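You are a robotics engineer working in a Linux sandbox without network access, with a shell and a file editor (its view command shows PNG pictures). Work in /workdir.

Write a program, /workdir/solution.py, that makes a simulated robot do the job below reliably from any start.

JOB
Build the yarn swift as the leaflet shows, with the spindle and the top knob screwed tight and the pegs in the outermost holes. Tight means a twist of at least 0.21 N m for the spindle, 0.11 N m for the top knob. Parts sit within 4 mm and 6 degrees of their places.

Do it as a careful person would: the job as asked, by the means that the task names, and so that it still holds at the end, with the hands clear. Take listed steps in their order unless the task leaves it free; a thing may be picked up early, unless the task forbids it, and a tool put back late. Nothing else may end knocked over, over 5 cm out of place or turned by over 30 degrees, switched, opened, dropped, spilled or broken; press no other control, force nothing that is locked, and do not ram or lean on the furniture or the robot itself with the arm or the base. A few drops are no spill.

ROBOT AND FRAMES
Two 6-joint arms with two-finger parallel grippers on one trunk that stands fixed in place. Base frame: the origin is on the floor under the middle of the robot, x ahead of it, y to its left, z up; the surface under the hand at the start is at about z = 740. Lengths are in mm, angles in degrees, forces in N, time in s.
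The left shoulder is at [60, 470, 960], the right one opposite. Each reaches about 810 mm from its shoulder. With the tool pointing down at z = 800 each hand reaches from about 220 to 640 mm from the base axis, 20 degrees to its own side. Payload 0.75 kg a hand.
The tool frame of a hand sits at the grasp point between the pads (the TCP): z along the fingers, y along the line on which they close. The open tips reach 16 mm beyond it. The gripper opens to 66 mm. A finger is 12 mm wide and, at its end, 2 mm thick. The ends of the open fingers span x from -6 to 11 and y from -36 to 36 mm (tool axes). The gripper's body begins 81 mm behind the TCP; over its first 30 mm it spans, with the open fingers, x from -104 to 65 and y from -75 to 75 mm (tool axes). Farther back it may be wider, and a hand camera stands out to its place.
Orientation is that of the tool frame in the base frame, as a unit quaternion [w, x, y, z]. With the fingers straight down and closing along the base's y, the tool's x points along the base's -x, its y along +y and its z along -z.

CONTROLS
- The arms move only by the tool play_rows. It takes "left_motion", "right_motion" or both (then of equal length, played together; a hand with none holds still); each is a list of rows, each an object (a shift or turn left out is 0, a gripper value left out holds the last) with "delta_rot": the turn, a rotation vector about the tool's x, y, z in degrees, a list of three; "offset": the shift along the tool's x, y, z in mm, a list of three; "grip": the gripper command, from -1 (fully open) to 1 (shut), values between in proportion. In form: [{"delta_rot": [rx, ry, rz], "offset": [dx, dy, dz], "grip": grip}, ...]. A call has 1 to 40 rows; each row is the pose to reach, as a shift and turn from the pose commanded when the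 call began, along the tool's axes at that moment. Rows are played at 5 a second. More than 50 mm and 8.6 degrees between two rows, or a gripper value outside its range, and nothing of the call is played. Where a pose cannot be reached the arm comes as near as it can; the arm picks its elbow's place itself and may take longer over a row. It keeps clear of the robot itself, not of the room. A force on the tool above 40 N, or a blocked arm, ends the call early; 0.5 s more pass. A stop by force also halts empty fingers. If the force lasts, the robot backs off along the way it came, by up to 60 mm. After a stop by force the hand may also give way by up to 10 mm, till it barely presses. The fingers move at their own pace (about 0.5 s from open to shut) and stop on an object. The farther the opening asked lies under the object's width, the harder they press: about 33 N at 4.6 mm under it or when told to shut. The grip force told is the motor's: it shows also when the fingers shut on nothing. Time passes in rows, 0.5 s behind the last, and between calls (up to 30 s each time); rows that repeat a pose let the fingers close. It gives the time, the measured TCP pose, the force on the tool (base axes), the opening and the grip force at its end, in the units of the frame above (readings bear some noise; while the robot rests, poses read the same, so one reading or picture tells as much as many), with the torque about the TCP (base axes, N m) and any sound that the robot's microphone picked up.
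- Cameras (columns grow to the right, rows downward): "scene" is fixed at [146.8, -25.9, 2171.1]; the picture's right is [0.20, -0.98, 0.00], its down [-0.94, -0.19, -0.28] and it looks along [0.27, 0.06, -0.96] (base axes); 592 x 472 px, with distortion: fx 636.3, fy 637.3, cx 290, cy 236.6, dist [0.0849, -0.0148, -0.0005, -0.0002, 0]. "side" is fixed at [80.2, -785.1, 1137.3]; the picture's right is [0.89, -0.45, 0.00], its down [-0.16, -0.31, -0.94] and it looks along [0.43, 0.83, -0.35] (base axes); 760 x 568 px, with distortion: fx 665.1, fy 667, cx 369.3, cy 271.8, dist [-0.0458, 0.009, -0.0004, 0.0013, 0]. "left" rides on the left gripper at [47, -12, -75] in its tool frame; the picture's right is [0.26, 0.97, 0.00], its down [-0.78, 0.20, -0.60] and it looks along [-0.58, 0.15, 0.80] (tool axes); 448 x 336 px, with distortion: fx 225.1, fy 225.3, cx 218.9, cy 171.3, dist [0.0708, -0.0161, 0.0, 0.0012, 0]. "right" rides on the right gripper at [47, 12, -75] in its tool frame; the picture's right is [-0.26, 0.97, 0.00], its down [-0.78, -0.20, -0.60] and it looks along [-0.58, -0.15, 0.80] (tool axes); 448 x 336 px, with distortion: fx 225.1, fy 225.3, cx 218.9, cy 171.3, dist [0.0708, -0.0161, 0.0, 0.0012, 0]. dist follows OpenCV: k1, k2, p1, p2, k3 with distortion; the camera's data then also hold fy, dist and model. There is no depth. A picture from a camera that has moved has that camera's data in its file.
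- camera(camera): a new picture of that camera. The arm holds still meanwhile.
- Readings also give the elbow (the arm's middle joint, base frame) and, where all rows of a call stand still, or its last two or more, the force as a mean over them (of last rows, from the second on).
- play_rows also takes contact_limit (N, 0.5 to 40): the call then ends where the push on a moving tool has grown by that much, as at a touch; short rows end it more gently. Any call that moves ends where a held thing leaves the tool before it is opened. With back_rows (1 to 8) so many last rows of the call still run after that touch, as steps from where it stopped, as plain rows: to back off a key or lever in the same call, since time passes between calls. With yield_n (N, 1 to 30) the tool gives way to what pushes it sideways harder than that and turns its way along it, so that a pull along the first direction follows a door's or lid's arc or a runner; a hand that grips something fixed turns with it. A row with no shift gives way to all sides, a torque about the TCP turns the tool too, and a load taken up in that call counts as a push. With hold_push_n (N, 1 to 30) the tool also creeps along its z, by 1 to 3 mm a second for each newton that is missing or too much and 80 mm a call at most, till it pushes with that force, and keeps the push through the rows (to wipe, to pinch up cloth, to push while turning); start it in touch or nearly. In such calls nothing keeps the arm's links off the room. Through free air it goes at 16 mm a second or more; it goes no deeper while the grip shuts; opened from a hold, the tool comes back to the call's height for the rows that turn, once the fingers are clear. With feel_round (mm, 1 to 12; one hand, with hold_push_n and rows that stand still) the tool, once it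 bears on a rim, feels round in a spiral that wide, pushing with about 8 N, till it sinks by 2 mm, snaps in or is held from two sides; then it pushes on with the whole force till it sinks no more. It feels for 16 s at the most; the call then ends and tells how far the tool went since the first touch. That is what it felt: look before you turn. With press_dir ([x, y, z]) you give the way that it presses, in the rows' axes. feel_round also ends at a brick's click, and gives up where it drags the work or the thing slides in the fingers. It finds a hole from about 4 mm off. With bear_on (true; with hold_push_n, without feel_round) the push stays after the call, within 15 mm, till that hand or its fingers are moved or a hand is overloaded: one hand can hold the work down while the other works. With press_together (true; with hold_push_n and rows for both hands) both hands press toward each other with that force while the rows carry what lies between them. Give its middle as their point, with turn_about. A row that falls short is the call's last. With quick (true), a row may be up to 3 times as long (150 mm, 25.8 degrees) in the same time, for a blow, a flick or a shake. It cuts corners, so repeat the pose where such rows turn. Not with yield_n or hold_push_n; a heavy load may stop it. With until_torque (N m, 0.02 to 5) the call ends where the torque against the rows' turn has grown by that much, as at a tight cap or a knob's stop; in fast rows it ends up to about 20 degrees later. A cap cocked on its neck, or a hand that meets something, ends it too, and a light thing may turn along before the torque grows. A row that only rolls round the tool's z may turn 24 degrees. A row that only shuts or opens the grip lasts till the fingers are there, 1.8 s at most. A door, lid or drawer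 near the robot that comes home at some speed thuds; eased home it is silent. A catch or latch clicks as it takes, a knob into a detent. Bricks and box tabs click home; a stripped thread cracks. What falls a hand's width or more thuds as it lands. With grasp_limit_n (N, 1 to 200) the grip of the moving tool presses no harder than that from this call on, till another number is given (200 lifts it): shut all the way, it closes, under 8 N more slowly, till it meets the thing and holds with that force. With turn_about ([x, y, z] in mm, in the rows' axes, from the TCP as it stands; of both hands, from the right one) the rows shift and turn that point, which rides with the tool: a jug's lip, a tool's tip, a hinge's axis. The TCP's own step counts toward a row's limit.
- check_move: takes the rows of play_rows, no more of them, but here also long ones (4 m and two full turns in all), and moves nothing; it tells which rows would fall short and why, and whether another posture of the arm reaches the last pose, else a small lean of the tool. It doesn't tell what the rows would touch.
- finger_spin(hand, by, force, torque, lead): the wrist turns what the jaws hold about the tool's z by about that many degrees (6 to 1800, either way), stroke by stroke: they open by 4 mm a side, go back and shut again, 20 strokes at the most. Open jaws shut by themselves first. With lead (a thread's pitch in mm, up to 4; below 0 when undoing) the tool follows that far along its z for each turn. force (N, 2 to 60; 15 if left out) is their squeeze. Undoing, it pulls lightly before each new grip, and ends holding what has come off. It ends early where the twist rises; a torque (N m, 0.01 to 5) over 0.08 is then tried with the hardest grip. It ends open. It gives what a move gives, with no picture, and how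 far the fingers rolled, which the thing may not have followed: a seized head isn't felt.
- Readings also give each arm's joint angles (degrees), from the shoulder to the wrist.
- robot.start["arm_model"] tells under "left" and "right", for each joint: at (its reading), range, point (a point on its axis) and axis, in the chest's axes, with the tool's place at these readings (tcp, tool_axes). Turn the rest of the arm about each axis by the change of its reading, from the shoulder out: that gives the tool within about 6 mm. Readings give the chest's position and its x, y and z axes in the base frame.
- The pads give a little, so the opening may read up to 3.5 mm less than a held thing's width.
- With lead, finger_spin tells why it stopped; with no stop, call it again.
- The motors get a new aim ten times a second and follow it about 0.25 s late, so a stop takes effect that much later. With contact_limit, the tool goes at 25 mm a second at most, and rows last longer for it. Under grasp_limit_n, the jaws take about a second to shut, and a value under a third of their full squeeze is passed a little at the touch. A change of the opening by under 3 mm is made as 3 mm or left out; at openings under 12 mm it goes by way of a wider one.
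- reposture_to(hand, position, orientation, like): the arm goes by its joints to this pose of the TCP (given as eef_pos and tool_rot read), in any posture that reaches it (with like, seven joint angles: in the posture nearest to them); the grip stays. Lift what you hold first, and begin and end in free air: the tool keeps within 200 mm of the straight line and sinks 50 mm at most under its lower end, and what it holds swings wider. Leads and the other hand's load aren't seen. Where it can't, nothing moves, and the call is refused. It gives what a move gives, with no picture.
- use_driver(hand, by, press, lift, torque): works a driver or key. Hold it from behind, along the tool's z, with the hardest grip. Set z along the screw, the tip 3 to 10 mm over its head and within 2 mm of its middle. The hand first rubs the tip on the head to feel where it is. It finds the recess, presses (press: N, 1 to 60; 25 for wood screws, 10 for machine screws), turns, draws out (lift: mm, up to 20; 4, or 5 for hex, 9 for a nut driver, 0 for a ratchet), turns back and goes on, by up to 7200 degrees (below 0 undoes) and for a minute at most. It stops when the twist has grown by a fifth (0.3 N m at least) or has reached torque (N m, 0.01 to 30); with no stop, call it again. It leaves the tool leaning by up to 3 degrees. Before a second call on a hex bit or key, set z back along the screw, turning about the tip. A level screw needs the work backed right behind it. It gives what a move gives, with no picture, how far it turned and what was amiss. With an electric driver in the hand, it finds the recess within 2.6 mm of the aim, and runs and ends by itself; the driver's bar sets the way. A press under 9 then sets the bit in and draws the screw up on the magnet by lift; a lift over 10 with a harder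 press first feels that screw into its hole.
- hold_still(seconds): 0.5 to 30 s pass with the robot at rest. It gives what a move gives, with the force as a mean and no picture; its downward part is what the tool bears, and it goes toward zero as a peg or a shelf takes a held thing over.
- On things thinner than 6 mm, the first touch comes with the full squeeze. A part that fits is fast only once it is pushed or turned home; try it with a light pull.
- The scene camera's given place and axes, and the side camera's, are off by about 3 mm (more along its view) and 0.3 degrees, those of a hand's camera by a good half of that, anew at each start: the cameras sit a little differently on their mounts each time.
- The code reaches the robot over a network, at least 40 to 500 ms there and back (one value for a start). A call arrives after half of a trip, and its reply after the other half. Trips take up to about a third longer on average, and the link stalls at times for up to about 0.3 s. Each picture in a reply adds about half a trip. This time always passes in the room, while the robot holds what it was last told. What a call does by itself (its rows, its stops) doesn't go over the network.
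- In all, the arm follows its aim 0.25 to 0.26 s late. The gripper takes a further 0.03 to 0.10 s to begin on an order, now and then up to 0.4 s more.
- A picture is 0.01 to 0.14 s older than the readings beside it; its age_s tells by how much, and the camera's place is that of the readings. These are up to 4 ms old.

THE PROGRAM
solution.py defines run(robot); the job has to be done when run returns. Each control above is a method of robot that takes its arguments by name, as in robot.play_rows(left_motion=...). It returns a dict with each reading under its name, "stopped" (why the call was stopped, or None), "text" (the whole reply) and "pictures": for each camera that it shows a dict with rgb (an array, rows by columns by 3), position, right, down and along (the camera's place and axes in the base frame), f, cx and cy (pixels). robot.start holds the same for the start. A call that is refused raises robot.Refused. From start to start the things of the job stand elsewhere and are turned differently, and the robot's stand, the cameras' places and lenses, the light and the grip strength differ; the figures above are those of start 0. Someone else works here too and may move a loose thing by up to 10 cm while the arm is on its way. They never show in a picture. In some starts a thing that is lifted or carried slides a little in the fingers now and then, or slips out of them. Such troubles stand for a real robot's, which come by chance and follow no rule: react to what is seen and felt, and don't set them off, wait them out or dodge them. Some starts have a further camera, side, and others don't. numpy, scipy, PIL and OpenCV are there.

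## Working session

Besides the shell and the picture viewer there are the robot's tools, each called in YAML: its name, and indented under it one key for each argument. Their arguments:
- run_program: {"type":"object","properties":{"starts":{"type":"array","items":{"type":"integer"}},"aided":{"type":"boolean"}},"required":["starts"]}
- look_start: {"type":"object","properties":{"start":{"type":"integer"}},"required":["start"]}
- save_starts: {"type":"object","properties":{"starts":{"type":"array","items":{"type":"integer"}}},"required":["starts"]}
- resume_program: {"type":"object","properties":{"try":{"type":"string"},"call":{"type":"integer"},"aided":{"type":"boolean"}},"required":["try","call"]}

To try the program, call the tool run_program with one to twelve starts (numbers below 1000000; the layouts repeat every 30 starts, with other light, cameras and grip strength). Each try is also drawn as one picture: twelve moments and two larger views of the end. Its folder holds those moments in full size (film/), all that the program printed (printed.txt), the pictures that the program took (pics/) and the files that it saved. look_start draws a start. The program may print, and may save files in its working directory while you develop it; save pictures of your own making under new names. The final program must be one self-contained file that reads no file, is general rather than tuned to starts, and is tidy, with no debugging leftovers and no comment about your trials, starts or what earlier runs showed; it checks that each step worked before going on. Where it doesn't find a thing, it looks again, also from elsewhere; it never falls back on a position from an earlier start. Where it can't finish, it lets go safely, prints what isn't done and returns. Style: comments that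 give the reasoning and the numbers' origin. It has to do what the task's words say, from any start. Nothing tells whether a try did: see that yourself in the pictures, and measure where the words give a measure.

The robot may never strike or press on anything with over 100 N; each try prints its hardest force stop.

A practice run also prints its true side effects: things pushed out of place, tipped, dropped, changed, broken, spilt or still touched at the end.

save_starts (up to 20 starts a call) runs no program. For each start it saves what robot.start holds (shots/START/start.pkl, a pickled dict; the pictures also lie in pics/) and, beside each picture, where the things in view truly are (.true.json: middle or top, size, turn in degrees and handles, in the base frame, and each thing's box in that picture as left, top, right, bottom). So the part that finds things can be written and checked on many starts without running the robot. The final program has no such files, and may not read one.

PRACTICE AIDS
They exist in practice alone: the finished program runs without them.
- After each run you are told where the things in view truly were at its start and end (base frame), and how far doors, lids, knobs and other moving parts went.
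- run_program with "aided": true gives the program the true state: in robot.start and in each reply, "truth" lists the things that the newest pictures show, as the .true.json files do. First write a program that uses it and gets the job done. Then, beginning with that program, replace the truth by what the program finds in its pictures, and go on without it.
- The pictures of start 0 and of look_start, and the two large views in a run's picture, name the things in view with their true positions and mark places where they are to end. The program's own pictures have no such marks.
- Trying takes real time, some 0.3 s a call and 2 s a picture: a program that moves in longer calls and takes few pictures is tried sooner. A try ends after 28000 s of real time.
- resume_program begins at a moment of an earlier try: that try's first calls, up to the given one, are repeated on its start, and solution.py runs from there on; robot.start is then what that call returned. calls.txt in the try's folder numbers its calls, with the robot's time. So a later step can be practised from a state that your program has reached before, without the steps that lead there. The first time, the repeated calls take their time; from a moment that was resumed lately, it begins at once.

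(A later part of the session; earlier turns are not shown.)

```bash
cd /workdir; cat src/g_grips.py src/h_hands.py
```

```text
# ---------------------------------------------------------------- choosing grips

# Where each kind is gripped, the best way first: the point (x, z) on which the pads centre, the width there
# and the height of the underside there. Held off its middle, a bar pivots in the jaws under a push of 5 N;
# but the foot bar has to be, or the fingers would meet the base bar before the notches do.
BITES = {"base bar": [(0, 7, 44, 0), (-38, 13, 44, 0)], "foot bar": [(-38, 13, 44, 0), (-48, 13, 44, 0)],
         "dark arm": [(0, 5.5, 34, 0), (-30, 10, 34, 0), (-42, 10, 34, 0)],
         "light arm": [(0, 14, 34, 8.5), (-33, 10, 34, 0), (-43, 10, 34, 0)],
         "spindle": [(0, 30, 29.5, 0), (0, 56, 7.7, 0)], "spacer": [(0, 11, 26, 0)], "washer": [(0, 4.5, 32, 0)],
         "knob": [(0, 18, 29.5, 0)], "peg": [(0, 109, 19, 0)]}
PAD_X, TIP_Z, TIP_HALF = 3.3, 16.0, 5.0        # the pad's middle line, the tip and half its width, tool axes
LEANS = (0, 12, -12, 24, -24, 34, -34, 45, -45, 52, -52)
MOST_LEAN = 57
GAZE = np.array([-0.59, 0, 0.8])       # the way that a hand camera looks, tool axes
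ROLL = 16                              # with more, the upper finger would miss a bar's edge
RELAY = 2.5                            # what a change of grip on the table costs; a 40 degree lean costs 1
FLOOR_CELL = 5.0

# The tool's pose in the part's frame, the part's width, the opening on the way in, and the grip's own cost.
# A rough grip serves only from one place on the table to another.
Grip = collections.namedtuple("Grip", "tool width opening cost rough")


def backed(T, distance):
    return T @ pose([0, 0, -distance])


def lean(T):
    return 180 - tilt(T)


@functools.lru_cache(None)
def grips(kind):
    """The grips on a part. A round part may stand or lie, so it has them at every pitch.

    Far out or beside the robot's deck the jaws can't close level: a bar then has grips that are rolled
    about its length, and a lying round part shallow ones, with which the lower tip clears the table.
    """
    height = max(solid.corners[:, 2].max() for solid in SHAPES[kind])
    radius = np.inf if kind in BARS else max(solid.corners[:, 0].max() for solid in SHAPES[kind])
    pitches = LEANS if kind in BARS else sorted({wrap(a + turn) for a in LEANS for turn in (0, 90, 180, 270)})
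    part, result = Bodies([(solid, STILL) for solid in SHAPES[kind]]), []
    for (x, z, width, under), pitch in itertools.product(BITES[kind], pitches):
        sin, cos = abs(math.sin(math.radians(pitch))), abs(math.cos(math.radians(pitch)))
        # The tips pass the bite by up to 9 mm, but stay 2 mm off any face that the part may rest on.
        faces = [(z - under if abs(pitch) < 90 else height - z, cos, sin), (radius, sin, cos)]
        depth = min([9] + [(far - 2 - TIP_HALF * across) / along for far, along, across in faces if along > 0.5])
        ways = [(0, depth, 13, 0.8 * ((x, z) != BITES[kind][0][:2]))]
        if x and abs(pitch) < 40:
            drop = (width / 2 + 7) * math.sin(math.radians(ROLL)) - 1
            ways += [(roll, min(depth, (z - 2 - TIP_HALF * sin) / cos) - drop / cos, 10, 1.2) for roll in (ROLL, -ROLL)]
        elif kind in ("spindle", "peg") and sin > 0.7:
            ways += [(0, 3, 10, 0.8)]
        for roll, depth, spare, cost in ways:
            # The knob is turned as it is held, so it goes on the wrist's axis rather than the pad's middle.
            T = (pose([x, 0, z], rot([roll, 0, 0])) @ tool_pose([0, 0, 0], 0, pitch)
                 @ pose([0 if kind == "knob" and pitch == 0 else -PAD_X, 0, depth - TIP_Z]))
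            hand = [(s, T @ pose([0, side * width / 2, 0])) for side in FINGERS for s in FINGERS[side]]
            if (depth > -0.5 and Bodies([(solid, T) for solid in HAND_BODY]).gap(part, 5) >= 5
                    and (width > 10 or Bodies(hand).gap(Bodies([(SHAPES[kind][1], STILL)]), 2) >= 2)):
                rough = bool(roll or (x and kind in ("dark arm", "light arm")))
                result.append(Grip(T, width, width + spare, cost, rough))
    return result


def alike(thing, at):
    """Poses in which a part looks as it does at `at`; in the first two, the jaws of its grips close level."""
    if thing.kind in BARS:
        turns = (0, 180)
    elif abs(at[2, 2]) > 0.7:
        turns = sorted(range(0, 360, 15), key=lambda turn: turn % 180)
    else:
        turns = [heading(at[2]) + roll + half for roll in (0, 12, -12, 24, -24, 36, -36) for half in (0, 180)]
    return [at @ spin(turn) for turn in turns]


def matched(thing, at, model):
    """The pose, of those in which a part looks as it does at `at`, that is turned most like `model`."""
    M = at[:3, :3].T @ model[:3, :3]
    turn = heading([M[0, 0] + M[1, 1], M[1, 0] - M[0, 1]])
    return at @ spin(180 * round(turn / 180) if thing.kind in BARS else turn)


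class Stance:
    """A part at one pose, and what it costs each hand to hold it there in each grip.

    The hand has to be able to `rise` from it; a `fine` stance, on the swift, asks for a better grip.
    """

    def __init__(self, cell, thing, at, rise=40, fine=False, most_lean=MOST_LEAN, besides=()):
        self.cell, self.thing, self.at, self.rise = cell, thing, at, rise
        self.copies, self.rated, self.care = alike(thing, at), {}, 2 if fine else 1
        self.obstacles = Bodies(cell.standing([thing]) + list(besides))
        # The least lean gives a lower bound of the cost, which spares most of the work.
        tools = {i: min((T @ grip.tool for T in self.copies[:2]), key=lean) for i, grip in enumerate(grips(thing.kind))
                 if not (fine and grip.rough)}
        self.bounds = {(arm, i): self.slant(T) + grips(thing.kind)[i].cost / 2
                       for i, T in tools.items() for arm in cell.arms if lean(T) < most_lean}

    def slant(self, T):
        """The cost of a tool's lean; it is more where the hand camera then looks flat along the table."""
        gaze = math.degrees(math.acos(-T[2, :3] @ GAZE))
        return self.care * ((lean(T) / 40) ** 2 + (max(0, gaze - 62) / 25) ** 2)

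    def grip(self, key):
        return grips(self.thing.kind)[key[1]]

    def hold(self, key):
        """The cost of a hand and grip (infinite if it won't do), and the part's pose as it is then turned."""
        if key not in self.rated:
            arm, grip = key[0], self.grip(key)
            solved = [(arm.solve(T @ grip.tool), T) for T in self.copies if lean(T @ grip.tool) < MOST_LEAN]
            solved = [((abs(q[3]) + abs(q[5])) / 400 + self.slant(T @ grip.tool) + grip.cost / 2, T)
                      for q, T in solved if q is not None]
            best = (np.inf, None)
            for cost, T in sorted(solved, key=first):
                if cost < best[0]:
                    best = min(best, (cost + self.strain(arm, T @ grip.tool, grip.opening), T), key=first)
            self.rated[key] = best
        return self.rated[key]

    def strain(self, arm, T, opening):
        """More near the joints' limits and near other things, at T and on the ways in and out."""
        joints = [arm.solve(aim) for aim in (T, raised(T, self.rise), backed(T, 60))]
        if any(q is None for q in joints):
            return np.inf
        joints = joints - arm.state[:6]
        spare, room = np.minimum(joints - JOINT_LOW, JOINT_HIGH - joints).min(), 12
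        if spare < 0 or Bodies(arm.hand_items(T, opening)).low[:, 2].min() < TABLE_Z + 0.5:
            return np.inf
        for q in joints:
            room = self.cell.room(arm, q, opening, [], self.obstacles, room, False)
            if room < 1:
                return np.inf
        # A nearly stretched arm follows small moves badly.
        stretch = self.care * max(0, 1 - (joints[0, 2] - JOINT_LOW[2]) / 30) ** 2
        return stretch + 1.5 * max(0, 1 - spare / 15) ** 2 + 2 * (1 - room / 12) ** 2

    def link(self, other, limit=np.inf):
        """The cheapest hand and grip that take the part from here to another stance: its cost and key."""
        best = (limit, None)
        for bound, key in sorted(((b + other.bounds[k], k) for k, b in self.bounds.items() if k in other.bounds), key=first):
            if bound < best[0] and self.hold(key)[0] + other.bounds[key] < best[0]:
                best = min(best, (self.hold(key)[0] + other.hold(key)[0], key), key=first)
        return best if best[1] else (np.inf, None)

    def ease(self):
        """The cost of the best hold here."""
        return self.link(self)[0] / 2

    def effort(self, other, limit=np.inf):
        """The cost of getting the part to another stance, directly or by setting it down once on the way."""
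        direct = self.link(other, limit)[0]
        # A peg would have to be laid down, and could roll away.
        if min(direct, limit) < RELAY or (self.thing.kind == "peg" and self.thing.parent):
            return direct
        return min(direct, RELAY + self.ease() + other.ease())


class Floor:
    """A map of the table that tells how far each place is from the nearest of some solids or from its edge."""

    def __init__(self, table, items, edge=0):
        self.low = table.low - 300
        free = np.zeros(np.int32((table.high + 300 - self.low) / FLOOR_CELL), np.uint8)
        (x0, y0), (x1, y1) = (self.cells(corner) for corner in (table.low - edge, table.high + edge))
        free[x0:x1, y0:y1] = 1
        for solid, T in items:
            cv2.fillConvexPoly(free, cv2.convexHull(self.cells(apply(T, solid.corners))[:, ::-1].copy()), 0)
        self.distance = cv2.distanceTransform(free, cv2.DIST_L2, 5) * FLOOR_CELL

    def cells(self, points):
        return np.round((points[..., :2] - self.low) / FLOOR_CELL).astype(np.int32)

    def room(self, places, outline):
        """For each place, the least distance of an outline's points when it is moved there."""
        i, j = np.moveaxis(self.cells(places[:, None, :2] + outline[:, :2]), -1, 0)
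        return self.distance[i.clip(0, self.distance.shape[0] - 1), j.clip(0, self.distance.shape[1] - 1)].min(1)


def footprint(items):
    """Points 12 mm apart round the shadow of some solids."""
    hull = cv2.convexHull(np.vstack([apply(T, s.corners)[:, :2] for s, T in items]).astype(np.float32))[:, 0]
    return np.vstack([np.linspace(a, b, int(norm(b - a) / 12) + 1, endpoint=False) for a, b in zip(hull, np.roll(hull, 1, 0))])


# ---------------------------------------------------------------- taking up and setting down

class Hands(Table):
    """Taking parts up and setting them down."""
    reserved = []                          # the floor that the swift needs

    def spots(self, thing, near, besides):
        """Free resting poses for a part, the roomiest of those near a place first, and no two much alike."""
        floor = Floor(self, self.standing([thing]) + self.reserved + list(besides))
        places = np.array([(x, y, TABLE_Z) for x in np.arange(self.low[0], self.high[0], 15)
                           for y in np.arange(self.low[1], self.high[1], 15)])
        rest, period = ATTITUDES[thing.kind][0]
        yaws = np.arange(0, period, 15 if thing.kind in BARS else 30)
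        room = np.array([floor.room(places, footprint(thing.items(spin(yaw) @ rest))) for yaw in yaws])
        cost = (1 - np.minimum(room, 45) / 45) ** 2 + np.linalg.norm((places - near)[:, :2], axis=1) / 400
        cost[room < 15] = np.inf
        while cost.min() < np.inf:
            k, i = np.unravel_index(cost.argmin(), cost.shape)
            yield cost[k, i], pose(places[i]) @ spin(yaws[k]) @ rest
            cost[k, np.linalg.norm(places - places[i], axis=1) < 50] = np.inf

    def relay(self, start, goal, limit=np.inf, besides=()):
        """The best stance on the table by way of which a part gets to its goal, if it costs under `limit`."""
        best, near = (limit, None), (start.at[:3, 3] + goal.at[:3, 3]) / 2
        for n, (cost, at) in enumerate(self.spots(start.thing, near, besides)):
            if cost >= best[0] or n > (60 if best[1] or limit < np.inf else 400):
                break
            stance = Stance(self, start.thing, at, besides=besides)
            cost += goal.link(stance, best[0] - cost)[0]
            if cost < best[0]:
                best = min(best, (cost + start.link(stance, best[0] - cost)[0], stance), key=first)
        return best[1]

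    def sight(self, arm, thing):
        """Measure a resting part from where the hand is."""
        guesses = []
        if thing.parent:
            thing.root.doubt([2, 2, 0, 0, 0, 1])
        else:
            thing.lay(thing.pose, 5)
            if thing.kind in ("spindle", "peg"):       # from far, one end is easily taken for the other
                middle = apply(thing.pose, [0, 0, 29.6]) if thing.kind == "spindle" else thing.centre
                guesses = [{thing: nudge(thing.pose, np.r_[0, 0, 0, UP * 180], middle)}]
        before = thing.centre
        if not self.explain(self.view(arm.side), [[thing]], guesses, 16, 0.75):
            if not thing.seated:
                with_block = thing.parent is self.part["peg block"] and thing.parent.support < 0.5
                self.lose(thing.parent if with_block else thing)
            raise Trouble("the %s is not where it was" % thing.kind)
        LOG("sight", thing.kind, thing.centre - before)

    def tell_apart(self):
        """From far the spacer and the knob are both black discs: see which of them fits one in a close picture."""
        spacer, knob = self.part["spacer"], self.part["knob"]
        stance = min((Stance(self, thing, thing.pose) for thing in (spacer, knob)), key=Stance.ease)
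        key = stance.link(stance)[1]
        if not key:
            raise Trouble("no hand reaches the spacer or the knob")
        self.park(self.other(key[0]))
        self.travel(key[0], backed(stance.hold(key)[1] @ stance.grip(key).tool, 50), FULL_OPENING)
        view, saved, options = self.view(key[0].side), self.belief.save(), []
        far = (knob if stance.thing is spacer else spacer).pose
        for here, there in ((spacer, knob), (knob, spacer)):
            here.lay(stance.at, 5)
            there.lay(far, 5)
            options.append((self.explain(view, [[here]], search=16), self.belief.save()))
            self.belief.restore(saved)
        LOG("tell apart", [o[0] for o in options])
        if not max(options, key=first)[0]:
            raise Trouble("the spacer and the knob are not told apart")
        self.belief.restore(max(options, key=first)[1])

    def set_jaws(self, arm, opening):
        self.expect_free(self.call("play_rows", **{arm.side + "_motion": [{"grip": grip_for(opening)}]}))

    def between_jaws(self, arm):
        """Whether the opening fits the grip: the pads give by up to 3.5 mm, and a bar held aslant is wider."""
        return -4.5 < arm.opening - arm.grip.width < (7 if arm.grip.rough else 2)

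    def shut_on(self, arm, thing, grip):
        arm.grip = grip
        self.set_jaws(arm, 0)
        LOG("shut", thing.kind, arm.opening, grip.width)
        if not self.between_jaws(arm):
            raise Trouble("the %s is not between the jaws" % thing.kind)

    def clasp(self, arm, thing, grip):
        """Shut the jaws on a part, which centres it and, unless it jams aslant, squares it with the pads."""
        self.shut_on(arm, thing, grip)
        held, bite = inverse(arm.pose) @ thing.pose, np.array([PAD_X, 0, 10])
        if not grip.rough or arm.opening < grip.width + 1:
            across = held[:3, 1] if thing.kind in BARS else unit(np.cross(held[:3, 2], np.cross([0, 1, 0], held[:3, 2])))
            held = nudge(held, np.r_[0, 0, 0, np.degrees(np.cross(across, [0, np.sign(across[1]), 0]))], bite)
            held[1, 3] = 0
        arm.origin = thing.parent, thing.state
        arm.tool.attach(arm, arm.pose, np.zeros(6))
        thing.attach(arm.tool, arm.pose @ held, np.array([1.5, 0.5, 1.5, 1, 2.5, 1]) * (1 + 2 * grip.rough))
        arm.held, thing.seated = thing, False
        arm.lag_cov[1:3, 0, 0] += 0.3 ** 2

    def check_load(self, arm, *groups, guesses=()):
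        """Measure the held part, which may have slid or pivoted between the pads, and what it is to meet."""
        thing = arm.held
        if not self.between_jaws(arm):
            raise Trouble("the %s has left the jaws" % thing.kind)
        thing.doubt([2, 0.2, 2, 0.3, 3, 0.3])
        slides = [(x, 0, z, 0, 0, 0) for x, z in ((0, 5), (5, 0), (-5, 0), (10, 0), (-10, 0), (0, -5))]
        slides += [(0, 0, 0, 0, angle, 0) for angle in (7, -7, 14, -14, 22, -22)]
        slides = [{thing: nudge(thing.state, np.array(slide, float), np.array([PAD_X, 0, 8]))} for slide in slides]
        before = thing.state
        if not self.explain(self.view(arm.side), [[thing], *groups], [*guesses, *slides]):
            raise Trouble("the %s or its place is not seen as expected" % thing.kind)
        LOG("in hand", apply(thing.state, thing.mid) - apply(before, thing.mid), rotvec(thing.state[:3, :3] @ before[:3, :3].T))

    def reach_for(self, arm, thing, turned, grip):
        """Bring the open jaws round a part, looking twice on the way in."""
        def aim():
            T = matched(thing, thing.pose, turned)
            if apart(T, turned)[0] > 25 or apart(T, turned)[1] > 15:
                raise Trouble("the %s lies otherwise than was planned for" % thing.kind)
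            return T @ grip.tool

        self.park(self.other(arm))
        self.travel(arm, backed(aim(), 60), grip.opening)
        self.sight(arm, thing)
        self.glide(arm, backed(aim(), 25))
        self.sight(arm, thing)
        self.glide(arm, aim(), 8, 1.0)

    def pick(self, stance, key):
        arm, thing, turned = key[0], stance.thing, stance.hold(key)[1]
        self.reach_for(arm, thing, turned, stance.grip(key))
        thing.state = thing.state @ inverse(thing.pose) @ matched(thing, thing.pose, turned)
        self.clasp(arm, thing, stance.grip(key))
        self.glide(arm, raised(arm.pose, stance.rise), 10)
        self.check_load(arm)

    def carry(self, arm, T, height):
        """The tool's pose that has the held part `height` above T."""
        return raised(T, height) @ inverse(arm.held.state)

    def miss(self, arm, T):
        return (arm.pose @ arm.held.state)[:3, 3] - T[:3, 3]

    def release(self, arm, parent, T, sigma):
        thing = arm.held
        self.set_jaws(arm, arm.opening + 9)
        arm.held = None
        thing.attach(parent, T, sigma)
        self.glide(arm, backed(arm.pose, 45), 10)

    def set_down(self, arm, goal, parent=None):
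        thing = arm.held
        self.travel(arm, self.carry(arm, goal, 40))
        with contextlib.suppress(Trouble):         # seen or not, it is safest on the table
            self.check_load(arm)
        self.glide(arm, self.carry(arm, goal, 6), 10, 1.5)
        self.glide(arm, self.carry(arm, goal, -2.5), 3, free=False)
        LOG("down", self.miss(arm, goal))
        self.release(arm, parent, goal, [2, 2, 0.05, 0.02, 0.02, 1.5])
        self.sight(arm, thing)

    def put_back(self, arm):
        """Set the held part down where it came from or, if the hand no longer reaches there as it holds it, elsewhere."""
        thing, (parent, state) = arm.held, arm.origin
        origin = parent.pose @ state if parent else state
        spots = itertools.islice(self.spots(thing, arm.place, ()), 200)
        for at in itertools.chain([origin], (at for _, at in spots)):
            stance = Stance(self, thing, at)
            tools = [(T @ inverse(thing.state), T) for T in stance.copies]
            cost, T = min(((stance.slant(tool) + stance.strain(arm, tool, arm.opening + 9), T) for tool, T in tools), key=first)
            if cost < np.inf:
                return self.set_down(arm, T, parent if at is origin else None)
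        raise Trouble("there is nowhere to put the %s down" % thing.kind)

    def resting_stance(self, thing):
        """A part where it is. One that is on the swift has to be lifted off the spindle."""
        on_swift = thing.parent and thing.root is self.base
        return Stance(self, thing, thing.pose, max(40, on_swift and TABLE_Z + ROD_TOP + 15 - thing.place[2] or 0))

    def shift(self, start, stance):
        key = start.link(stance)[1]
        LOG("shift", start.thing.kind, key[0].side, lean(start.hold(key)[1] @ start.grip(key).tool), start.grip(key)[1:], stance.at[:3, 3])
        self.pick(start, key)
        self.set_down(key[0], stance.hold(key)[1])

    def fetch(self, goal):
        """Get a part into a hand, in a grip that suits its goal; returns the arm and the goal as it is then turned."""
        thing = goal.thing
        for _ in range(3):
            start = self.resting_stance(thing)
            cost, key = start.link(goal)
            stance = self.relay(start, goal, cost - 1.5) if start.effort(goal) < cost else None
            LOG("fetch", thing.kind, cost, key and (key[0].side, lean(start.hold(key)[1] @ start.grip(key).tool), start.grip(key)[1:]))
            if stance:
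                self.shift(start, stance)
            elif key:
                self.pick(start, key)
                return key[0], goal.hold(key)[1]
            else:
                break
        raise Trouble("no hand can take the %s to its place" % thing.kind)
```

```bash
cd /workdir; cat src/i_fits.py src/j_job.py; cat dev_log.py; cat build.py; cat sumlog.sh
```

```text
# ---------------------------------------------------------------- fitting and screwing

# The fingers that hold the light arm by its middle meet the dark one when it has 8 mm to go. A peg is
# loose in its hole, and a push at the arm's end would tip the swift: it too is let go before its seat.
LAST_DROP = {"light arm": 9, "peg": 3}
PEG_DEPTH = 16
STROKE = 150                           # the wrist's turn to either side; its range is 175


class Fitter(Hands):
    """Putting parts into and onto one another."""

    def jolt(self):
        """The swift has been touched: it may have slid on the table, and its arms may have turned."""
        self.base.doubt([1.5, 1.5, 0, 0, 0, 2])
        for bar in (self.dark, self.part["light arm"]):
            if bar.seated:                 # the notches leave each arm 2.7 degrees of play on the other
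                bar.doubt([0.3, 0.3, 0, 0.15, 0.15, 2])

    def watch(self, arm, thing):
        """Measure a part that sits on the swift, and the swift."""
        cross = self.upper_cross()
        self.jolt()
        if not self.explain(self.view(arm.side), [cross, [thing]], self.turned(cross[0], 42, 7), 8):
            raise Trouble("the %s is not seen on the swift" % thing.kind)

    def align(self, arm):
        cross = self.upper_cross()
        self.check_load(arm, cross, guesses=self.turned(cross[0], 8, 4))

    def insert(self, arm, parent, seat, entry):
        """Lower the held part onto its seat, which it first touches from `entry` mm above."""
        thing = arm.held

        def lower(height, step, free=True):
            self.glide(arm, self.carry(arm, parent.pose @ seat, height), step, free=free)
            LOG("lower", height, self.miss(arm, parent.pose @ seat))
            return self.miss(arm, parent.pose @ seat)[2]

        self.travel(arm, self.carry(arm, parent.pose @ seat, entry + 28))
        self.align(arm)
        height = lower(entry + 12, 8)
        self.align(arm)
        # Only ever downward: a joint that reverses stands still within its friction for several mm.
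        for hover in (7, 4, 2):
            height = lower(min(entry + hover, height - 1), 2)
        self.jolt()
        # It may catch at its first touch and, on the rod, at the shoulder 10 mm below the tip. Each stage
        # asks for 7 mm more than that, which presses a part that has caught with some 3 N.
        end = LAST_DROP.get(thing.kind, 0)
        for stage in sorted({max(end - 3, entry - 7), max(end - 3, entry - 17), end - 3}, reverse=True):
            for feel in (True, True, False):
                height = lower(min(stage, height), 2 if stage > entry - 20 else 5, False)
                if height < max(stage + 4, end + min(3, entry / 2)):
                    break
                # A push on an arm's end would tip the swift, so a peg is not felt in.
                if not feel or thing.kind == "peg":
                    raise Trouble("the %s does not go into its place" % thing.kind)
                self.play(arm, [arm.command] * 3, hold_push_n=8, feel_round=4, press_dir=(-arm.pose[2, :3]).tolist())
                arm.resync()
                height = self.miss(arm, parent.pose @ seat)[2]
                LOG("felt", self.miss(arm, parent.pose @ seat))
        if thing.kind == "peg" and self.peg_depth(arm, parent, seat) < PEG_DEPTH / 2:
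            raise Trouble("the peg has caught on the rim of its hole")

    def peg_depth(self, arm, bar, seat):
        """How deep the held peg is in its hole. One that has missed presses the arm's end down, by 4 degrees."""
        view, saved = self.view(arm.side), self.belief.save()
        bar.doubt([0, 0, 0, 2, 2, 0])
        dipped = {bar: bar.state @ pose(axes=rot([0, 4 * np.sign(seat[0, 3]), 0]))}
        seen = self.explain(view, [self.upper_cross()], [dipped], enough=1)
        depth = PEG_DEPTH - self.miss(arm, bar.pose @ seat)[2]
        LOG("peg depth", seen, depth)
        self.belief.restore(saved)
        return depth if seen else 0

    def draw_off(self, arm):
        """Lift the held part straight up till it is clear of the swift."""
        rise = TABLE_Z + ROD_TOP + 15 - Bodies(arm.held.items()).low[:, 2].min()
        if rise > 5 and norm((arm.held.place - self.base.place)[:2]) < 230:
            self.glide(arm, raised(arm.pose, rise), 8)

    def mount(self, goal, parent, entry):
        """Fetch a part, put it on its seat, let go and see that it sits there."""
        thing = goal.thing
        before = parent.pose
        arm, turned = self.fetch(goal)
        seat = inverse(before) @ raised(turned, -LAST_DROP.get(thing.kind, 0))
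        for tries_left in (2, 1, 0):
            try:
                self.insert(arm, parent, seat, entry)
                break
            except Trouble as trouble:
                LOG("RETRY", trouble)
                if not tries_left or not self.between_jaws(arm):
                    raise
                self.draw_off(arm)
        if thing.kind == "knob":               # it only perches on the rod till its thread has taken
            self.stroke(arm, 3)
        self.press(arm, 0)
        self.release(arm, parent, parent.pose @ seat, [0.5, 0.5, 3, 1.5, 1.5, 2 if thing.kind in BARS else 0])
        self.watch(arm, thing)
        off = inverse(seat) @ thing.state
        LOG("seated", thing.kind, off[:3, 3], rotvec(off[:3, :3]))
        # A spindle that is not yet screwed in leans in its hole by up to 7 degrees.
        if norm(off[:3, 3]) > 4 or tilt(off) > (9 if thing.kind == "spindle" else 6):
            raise Trouble("the %s does not sit in its place" % thing.kind)
        thing.seated = True

    def swing(self, angle):
        """Turn the swift's arms, holding the upper one beside the spindle."""
        bar = self.upper_cross()[-1]
        stance, options = Stance(self, bar, bar.pose, most_lean=30), []
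        steps = np.linspace(0, angle, int(abs(angle) / 4) + 2)
        for (key, cost), T in itertools.product(stance.bounds.items(), stance.copies):
            arm, grip = key[0], stance.grip(key)
            path = [arm.reach(backed(T @ spin(a) @ grip.tool, back), 2)
                    for a in np.linspace(0, angle, 10) for back in (0, 45)]
            level = abs(grip.tool[2, 1]) < 0.01
            if level and all(q is not None for q in path) and np.abs(np.diff(path, axis=0)).max() < 60:
                options.append((cost + stance.strain(arm, T @ grip.tool, grip.opening), arm, T, grip))
        cost, arm, turned, grip = min(options, key=first, default=(np.inf,) * 4)
        if cost == np.inf:
            raise Trouble("no hand can turn the swift's arms")
        self.reach_for(arm, bar, turned, grip)
        self.shut_on(arm, bar, grip)
        start, tool = bar.pose, inverse(bar.pose) @ arm.pose
        path = [arm.reach(start @ spin(a) @ tool) for a in steps[1:]]
        path = list(itertools.takewhile(lambda q: q is not None, path))
        reply = self.follow(arm, path or [arm.joints], free=False)
        self.dark.state = self.dark.state @ spin(heading((inverse(start) @ arm.pose @ inverse(tool))[:, 0]))
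        self.expect_free(reply)
        self.set_jaws(arm, grip.opening)
        self.glide(arm, backed(arm.pose, 45), 10)
        self.watch(arm, bar)

    def over_axis(self, arm, thing, height, wrist):
        """Joint readings with the wrist's axis on an upright part's, `height` above its grip."""
        place = apply(thing.pose, [0, 0, BITES[thing.kind][0][1]]) + UP * (height + TIP_Z - 8)
        q = arm.reach(tool_pose(place, heading(place - arm.shoulder)))
        if q is None:
            raise Trouble("the %s hand does not reach over the %s" % (arm.side, thing.kind))
        return np.r_[q[:5], wrist]

    def twist(self, arm, reply):
        """The clockwise torque on what the hand holds: the reading less the wrist's friction, as read in a free roll."""
        return -np.dot(reply[arm.side + "_torque"], arm.pose[:3, 2]) - 0.09

    def stroke(self, arm, push):
        """Bear down and roll the wrist clockwise to its end; true if the thread stops it sooner or grows stiff."""
        q = arm.pressing(arm.joints, push)
        self.press(arm, push)
        angles = np.linspace(q[5], arm.sense * STROKE, int(abs(arm.sense * STROKE - q[5]) / 8) + 2)[1:]
        reply = self.follow(arm, [np.r_[q[:5], a] for a in angles], free=False, until_torque=0.12)
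        LOG("rolled", arm.joints[5], self.twist(arm, reply), reply[arm.side + "_contact_force"])
        if reply["stopped"] and "torque" not in reply["stopped"]:
            self.expect_free(reply)
        return bool(reply["stopped"]) or self.twist(arm, reply) > 0.12

    def tighten(self, arm, torque, push):
        """Turn on in steps of 1.5 degrees (0.05 N m on a seated thread); true once the thread bears a torque.

        The readings scatter by 0.04 N m: two in a row must be well over it or, where the jaws begin to
        slip, most of the last six just over it.
        """
        q, readings = arm.pressing(arm.joints, push), []
        while abs(q[5]) < JOINT_HIGH[5] and len(readings) < 24:
            q[5] += arm.sense * 1.5
            reply = self.follow(arm, [q] * 5, free=False)
            self.expect_free(reply)
            readings.append(self.twist(arm, reply))
            LOG("tighten", readings[-1], arm.joints[5], q[5], arm.opening, reply[arm.side + "_contact_force"])
            if len(readings) > 1 and min(readings[-2:]) > torque + 0.07:
                return True
        return len(readings) > 5 and np.median(readings[-6:]) > torque + 0.02

    def screw(self, thing, seat, torque, push):
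        """Run a part down its thread to a height over the base and tighten it, a stroke of the wrist at a time.

        The hand bears down as it turns, so that the table's friction holds the swift against the twist.
        """
        arm = min(self.arms, key=lambda a: norm((thing.place - a.shoulder)[:2]))
        start, opening = -arm.sense * STROKE, BITES[thing.kind][0][2] + 11
        self.park(self.other(arm))
        # The spindle's rod stands 76 mm above its grip.
        self.travel(arm, arm.truth(self.over_axis(arm, thing, 100 if thing.kind == "spindle" else 45, start))[0], opening)
        for height in (30,) + (0,) * 16:
            thing.doubt([0, 0, 1.5, 0.5, 0.5, 0])
            self.watch(arm, thing)
            aim = arm.truth(self.over_axis(arm, thing, height, start))[0]
            LOG("stroke", thing.state[2, 3], tilt(thing.state), aim[:3, 3] - arm.place, self.base.place, heading(self.base.pose[:, 0]))
            if apart(aim, arm.pose)[0] > 1.5:
                self.glide(arm, aim, 8, None if height else 1.2)
            if height:
                continue
            self.shut_on(arm, thing, Grip(None, BITES[thing.kind][0][2], opening, 0, False))
            snug = self.stroke(arm, push / 2)
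            tight = snug and self.tighten(arm, torque, push)
            self.press(arm, 0)
            self.set_jaws(arm, opening)
            if tight:
                thing.doubt([0, 0, 1.5, 0.5, 0.5, 0])
                self.watch(arm, thing)
                LOG("tight at", thing.state[2, 3])
                if thing.state[2, 3] > seat + 2:
                    raise Trouble("the %s binds before its seat" % thing.kind)
                thing.tight = True
                return self.glide(arm, raised(arm.pose, 100 if thing.kind == "spindle" else 45))
            self.expect_free(self.follow(arm, arm.rows([arm.joints, self.over_axis(arm, thing, 0, start)], 1.0)))
        raise Trouble("the %s does not come tight" % thing.kind)


# ---------------------------------------------------------------- the job

# For each part: what it goes on, the height of its seat there, and how far above that it first touches.
# The spindle and the knob come to rest on the start of their threads.
SEATS = {"foot bar": ("base bar", 0, 12), "spindle": ("base bar", 11.5, 12), "spacer": ("base bar", 46, 65),
         "dark arm": ("base bar", 74, 37), "light arm": ("dark arm", 0, 28), "knob": ("base bar", 107.7, 3.3)}
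WASHER_SEATS = (("base bar", 66, 45), ("base bar", 92, 19))
# For each thread: the height at which it is home, the twist that the job asks for (N m) and the push that
# keeps the swift from turning along (N).
THREADS = {"spindle": (5.3, 0.21, 14), "knob": (101, 0.11, 9)}
# The floor that the cross needs, with 12 mm to spare, and room for the hand round the spindle.
BASE_FLOOR = [box((-137, 137), (-34, 34), (0, 60), TABLE, False)]
SITE_FLOOR = BASE_FLOOR + [box((-34, 34), (-137, 137), (0, 60), TABLE, False), cylinder(170, 0, 60, TABLE, 0, False)]
SWEEP = [cylinder(404, 70, 96, TABLE, 0, False), cylinder(384, 70, 200, TABLE, 0, False)]    # of the arms and pegs


class Job(Fitter):
    """The leaflet's steps, and what is done when one goes wrong."""
    surveyed = sorted_out = False

    def loose(self):
        return [t for t in self.known() if not t.parent and not t.seated and t.kind in BITES]

    def site_cost(self, place, fixed):
        """How well the hands reach a swift at a place, and how freely its arms turn there."""
        spare = [np.minimum(q - JOINT_LOW, JOINT_HIGH - q)[:5].min() if q is not None else 0 for arm in self.arms
                 for q in [arm.solve(tool_pose(place + UP * z, heading(place - arm.shoulder))) for z in (40, 170)]]
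        spare = np.reshape(spare, (2, 2)).min(1).max()
        if spare < 8:
            return np.inf
        room = Bodies([(solid, pose(place)) for solid in SWEEP]).gap(fixed, 40)
        # A hand reaches 570 mm from its shoulder pointing down, and farther the more it leans.
        lean = min(max(norm((self.part["peg block"].place - arm.shoulder)[:2]),
                       norm((place - arm.shoulder)[:2]) - PEG_HOLES[-1], 570) - 570 for arm in self.arms)
        return max(0, 1 - spare / 25) + 3 * (1 - room / 40) ** 2 + (lean / 70) ** 2 if room > 8 else np.inf

    def choose_site(self):
        """The pose of the base bar at which the swift is best reached and the fewest parts are in its way."""
        loose = self.loose()
        fixed = self.standing(loose)
        places = np.array([(x, y, TABLE_Z) for x in np.arange(self.low[0], self.high[0], 10)
                           for y in np.arange(self.low[1], self.high[1], 10)])
        bodies = Bodies(fixed)
        cost = np.array([self.site_cost(place, bodies) for place in places])
        places, cost = places[cost < np.inf], cost[cost < np.inf]
        floor, floors = Floor(self, fixed), {t: Floor(self, t.items(), 300) for t in loose if t is not self.base}
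        best = (np.inf, None)
        for yaw in range(0, 180 if len(places) else 0, 10):
            outlines = [footprint([(solid, spin(yaw))]) for solid in SITE_FLOOR]
            whole = np.vstack(outlines + [outlines[-1] * share for share in (0.3, 0.65)])
            room = floor.room(places, whole)
            total = cost + np.where(room > 5, np.maximum(0, 1 - room / 30), np.inf)
            for thing, own in floors.items():
                room = own.room(places, outlines[0] if thing.kind == "foot bar" else whole)
                # Moving a part aside costs more the larger it is; a tight fit costs a little.
                total += (0.8 + thing.reach / 100) * np.where(room < 12, 1, 0.3 * np.maximum(0, 1 - room / 40))
            best = min(best, (total.min(), pose(places[total.argmin()]) @ spin(yaw)), key=first)
        if best[0] == np.inf:
            raise Trouble("there is no room for the swift")
        LOG("site", best[0], best[1][:3, 3], heading(best[1][:, 0]))
        return best[1]

    def hemmed_in(self, thing, site):
        """Whether the finished swift, however its arms are turned, would keep the hands from a part."""
        column = [(cylinder(32, 0, 126, TABLE, 0, False), site)]
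        for turn in range(0, 90, 15) if thing in (self.washers[1], self.part["knob"]) else (None,):
            arms = [item for kind, k in (("dark arm", 0), ("light arm", 90)) if turn is not None
                    for item in self.part[kind].items(raised(site, 74) @ spin(turn + k))]
            if Stance(self, thing, thing.pose, besides=column + arms).ease() < 2:
                return False
        return True

    def clear(self, site, floor, but):
        """Move aside the parts that lie on some of the site's floor, or that the swift would hem in."""
        self.reserved = [(solid, site) for solid in SITE_FLOOR]
        needed, sweep = Bodies([(solid, site) for solid in floor]), [(SWEEP[0], site)]
        for thing in self.loose():
            in_the_way = Bodies(thing.items()).gap(needed, 7) < 7
            if thing is not but and (in_the_way or (thing.reach < 30 and self.hemmed_in(thing, site))):
                start, goal = self.resting_stance(thing), self.goal(thing, raised(site, 130), 0)
                late = thing in (self.washers[1], self.part["knob"])
                stance = (late and self.relay(start, goal, 4 + start.ease(), sweep) or self.relay(start, goal)
                          or self.relay(start, start))
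                if stance:
                    self.shift(start, stance)
                elif in_the_way:
                    raise Trouble("there is no room to put the %s aside" % thing.kind)

    def goal(self, thing, at, entry):
        # The knob is given its first turn as it is held, so the hand has to stand straight over it.
        drop = LAST_DROP.get(thing.kind, 0)
        return Stance(self, thing, raised(at, drop), entry + 28 - drop, True, 1 if thing.kind == "knob" else MOST_LEAN)

    def lay_base(self):
        site = self.choose_site()
        self.washers.sort(key=lambda washer: norm(washer.place - site[:3, 3]))     # the nearer one is used first
        self.clear(site, BASE_FLOOR, self.base)
        self.reserved = []
        self.set_down(*self.fetch(Stance(self, self.base, site)))
        self.base.seated = True

    def seats(self, thing):
        """The seats that a part may take: what each is on, its pose there and the height of the first touch."""
        if thing.kind == "peg":
            holes = [(bar, pose([side * PEG_HOLES[-1], 0, 18 - PEG_DEPTH]), PEG_DEPTH)
                     for bar in self.upper_cross() for side in (-1, 1)]
            return [hole for hole in holes if all(norm(peg.place - (hole[0].pose @ hole[1])[:3, 3]) > 20
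                                                  for peg in self.pegs if peg.seated)]
        carrier, height, entry = SEATS.get(thing.kind) or WASHER_SEATS[self.washers.index(thing)]
        turns = range(0, 180, 15) if thing is self.dark else (90 * (thing.kind in BARS),)
        return [(self.part[carrier], raised(spin(turn), height), entry) for turn in turns]

    def best_seat(self, thing, limit):
        """The cost of the seat to which a part is most easily brought, its stance, carrier and entry."""
        start, best = self.resting_stance(thing), (limit, None, None, None)
        # A part that lies under one of the swift's arms can't be lifted.
        overhead = Bodies([item for bar in self.upper_cross() if bar is not thing for item in bar.items()])
        room = Bodies(thing.items(raised(thing.pose, 74))).gap(overhead, 25) if self.dark.seated and not thing.parent else 25
        for carrier, seat, entry in self.seats(thing) if room > 8 else []:
            goal = self.goal(thing, carrier.pose @ seat, entry)
            # Right over the base bar, the dark arm shows badly.
            price = 1 - room / 25 + (thing is self.dark and abs(seat[0, 0]) > 0.9)
            best = min(best, (price + start.effort(goal, best[0] - price), goal, carrier, entry), key=first)
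        return best

    def present(self, thing):
        """Turn the swift's arms if that makes a part easier to take up or to put in."""
        state, options = self.dark.state, []
        for angle in sorted(range(-135, 136, 15), key=abs):
            price, least = bool(angle) + abs(angle) / 300, min(options, key=first, default=(np.inf,))[0]
            if price < least:
                self.dark.state = state @ spin(angle)
                options.append((price + self.best_seat(thing, least - price)[0], angle))
        self.dark.state = state
        cost, angle = min(options, key=first)
        LOG("present", thing.kind, cost, angle, options[0][0])
        if angle:
            self.swing(angle)

    def put_on(self, thing):
        if thing.kind == "foot bar":
            self.clear(self.base.pose, SITE_FLOOR, thing)
        self.reserved = [(solid, self.base.pose) for solid in SITE_FLOOR]
        if self.dark.seated:
            self.present(thing)
        _, goal, carrier, entry = self.best_seat(thing, np.inf)
        if not goal:
            raise Trouble("no hand can take the %s to its place" % thing.kind)
        self.mount(goal, carrier, entry)

    def to_do(self):
        """The leaflet's steps that are not yet done, in its order: each part, and whether it only needs screwing."""
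        part = self.part
        order = [self.base, part["foot bar"], part["spindle"], part["spacer"], self.washers[0],
                 self.dark, part["light arm"], self.washers[1], part["knob"], *self.pegs]
        return [(t, t.seated) for t in order if not t.seated or (t.kind in THREADS and not t.tight)]

    def advance(self):
        """Look the table over and do the first step that is not done."""
        for arm in self.arms:
            if arm.held:
                self.let_go(arm)
        if not self.surveyed:
            self.survey()
            self.surveyed = True
        self.review()
        for thing in self.things:
            if not thing.known and not thing.parent and thing.kind != "spindle block":
                self.seek(thing)
        if not self.sorted_out:
            self.tell_apart()
            self.sorted_out = True
        for thing, screwing in self.to_do()[:1]:
            SAVE(self, "%s_%d" % (thing.kind.replace(" ", "") + "_screw" * screwing, _DEV["calls"]))  # DEV
            if screwing:
                self.screw(thing, *THREADS[thing.kind])
            elif thing is self.base:
                self.lay_base()
            else:
                self.put_on(thing)

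    def let_go(self, arm):
        """Whatever the hand was at: put back what it holds, open it and draw it clear."""
        thing = arm.held
        if thing and not self.between_jaws(arm):
            arm.held = None
            self.lose(thing)
        if arm.held:
            self.draw_off(arm)
            self.put_back(arm)
        elif not arm.parked:
            self.press(arm, 0)
            self.set_jaws(arm, min(FULL_OPENING, max(arm.opening + 8, 30)))
            if arm.place[2] < TABLE_Z + 220:
                self.glide(arm, backed(arm.pose, 50 if lean(arm.pose) > 5 else 90), 10)

    def recover(self):
        for arm in self.arms:
            for _ in range(3):
                try:
                    self.let_go(arm)
                    break
                except Trouble as trouble:
                    LOG("RECOVER", trouble)
                    if not arm.held:
                        break

    def work(self):
        """Do the steps; one that goes wrong is begun again after a new look. Returns what stopped the work."""
        failures = collections.Counter()
        while self.to_do():
            step = self.to_do()[0]
            try:
                self.advance()
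            except Trouble as trouble:
                LOG("TROUBLE", step[0].kind, trouble)
                self.recover()
                failures[step] += 1
                if failures[step] == 6:
                    return trouble
        return None


def run(robot):
    job = Job(robot)
    trouble = job.work()
    for arm in job.arms:
        with contextlib.suppress(Trouble):
            job.park(arm)
    if trouble:
        steps = ["%s the %s" % ("tighten" if screwing else "fit", thing.kind) for thing, screwing in job.to_do()]
        print("Stopped because %s. Not done: %s." % (trouble, ", ".join(steps)))
    else:
        print("The swift is built.")
import pickle as _pickle, os as _os, time as _time, traceback as _tb
np.set_printoptions(precision=2, suppress=True, linewidth=220)
_DEV = {"n": 0, "clock": 0, "dir": ".", "calls": 0}


def LOG(*a):
    with open(_DEV["dir"] + "/log.txt", "a") as f:
        print("[%d %.0f]" % (_DEV["calls"], _DEV["clock"]), *[round(x, 2) if isinstance(x, float) else x for x in a], file=f)


def SHOW(view, things, screens, scale=1.4):
    im = ((view.rgb[..., ::-1] / 255.) ** .75 * 255).astype(np.uint8)
    im = cv2.resize(im, None, fx=scale, fy=scale, interpolation=cv2.INTER_CUBIC)
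    if things:
        o = Outline(view, things, screens)
        if len(o.owner):
            e, w = o.measure(view, 3)
            for p, r, w in zip(o.pixels, e, w):
                cv2.circle(im, tuple(np.round(((p + .5) * scale - .5) * 16).astype(int)), 12,
                           (0, 255, 0) if abs(r) < 1.3 and w > .3 else (0, 0, 255) if w > .3 else (255, 0, 255), -1, cv2.LINE_AA, 4)
    cv2.imwrite(_DEV["dir"] + "/fit%03d_%d.jpg" % (_DEV["calls"], _DEV["n"]), im)
    _DEV["n"] += 1


class Recorder:
    def __init__(self, robot):
        self._r, self.start, self.Refused = robot, robot.start, robot.Refused
        self._f = open("calls.pkl", "wb")
        _pickle.dump(robot.start, self._f)

    def __getattr__(self, name):
        def f(**kw):
            r = getattr(self._r, name)(**kw)
            _DEV["calls"] += 1
            _DEV["n"] = 0
            _DEV["clock"] = r.get("clock", _DEV["clock"])
            _pickle.dump((name, kw, r), self._f)
            self._f.flush()
            if r.get("stopped"):
                LOG("STOPPED", name, r["stopped"])
            return r
        return f


def SAVE(c, name):
    r, c.robot = c.robot, None
    _pickle.dump(_flat(c), open(_DEV["dir"] + "/state_%s.pkl" % name, "wb"))
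    c.robot = r
    LOG("SAVED", name, "after call", _DEV["calls"])


def _flat(c):
    import io

    class P(_pickle.Pickler):
        def persistent_id(self, o):
            if isinstance(o, type) and globals().get(o.__name__) is o:
                return o.__name__

        def reducer_override(self, o):
            if isinstance(o, Grip):
                return Grip, tuple(o)
            if not isinstance(o, type) and globals().get(type(o).__name__) is type(o) and type(o).__name__ != "Rotation":
                return object.__new__, (type(o),), o.__dict__
            return NotImplemented
    f = io.BytesIO()
    P(f).dump((_DEV["calls"], c.__dict__))
    return f.getvalue()


def LOAD(robot, path, cls):
    import io

    class U(_pickle.Unpickler):
        def persistent_load(self, name):
            return globals()[name]
    c = object.__new__(cls)
    _DEV["calls"], d = U(io.BytesIO(_pickle.load(open(path, "rb")))).load()
    c.__dict__.update(d)
    c.robot = robot
    return c


_run = run


def run(robot):
    t = _time.process_time()
    try:
        _run(robot if type(robot).__name__ == "Replay" else Recorder(robot))
    except Exception:
        LOG(_tb.format_exc())
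        print(_tb.format_exc()[-600:])
    LOG("cpu", _time.process_time() - t)
import glob,sys
def text(dev=()):
    return ''.join(open(f).read() for f in sorted(glob.glob('/workdir/src/[a-z]_*.py'))).rstrip()+'\n'+''.join('\n\n'+open('/workdir/'+d).read() for d in dev)
if __name__=='__main__':
    open('/workdir/solution.py','w').write(text(sys.argv[1:])); open('/workdir/lib.py','w').write(text(sys.argv[1:]))
#!/bin/bash
# the steps and troubles of some runs
for d in "$@"; do echo "== $d"; grep -a 'TROUBLE\|RETRY\|RECOVER\|STOPPED\|Error\|felt\|tight at\|cpu\|SAVED' $d/log.txt | grep -av 'torque grew\|it sank' | sed 's/ after call.*//; s/; the commanded.*//; s/STOPPED play_rows stopped in//' | awk '{ if ($3=="SAVED") {printf "%s ", $4} else {printf "\n  %s\n", substr($0,1,150)} }' | grep -v '^$'; done
```

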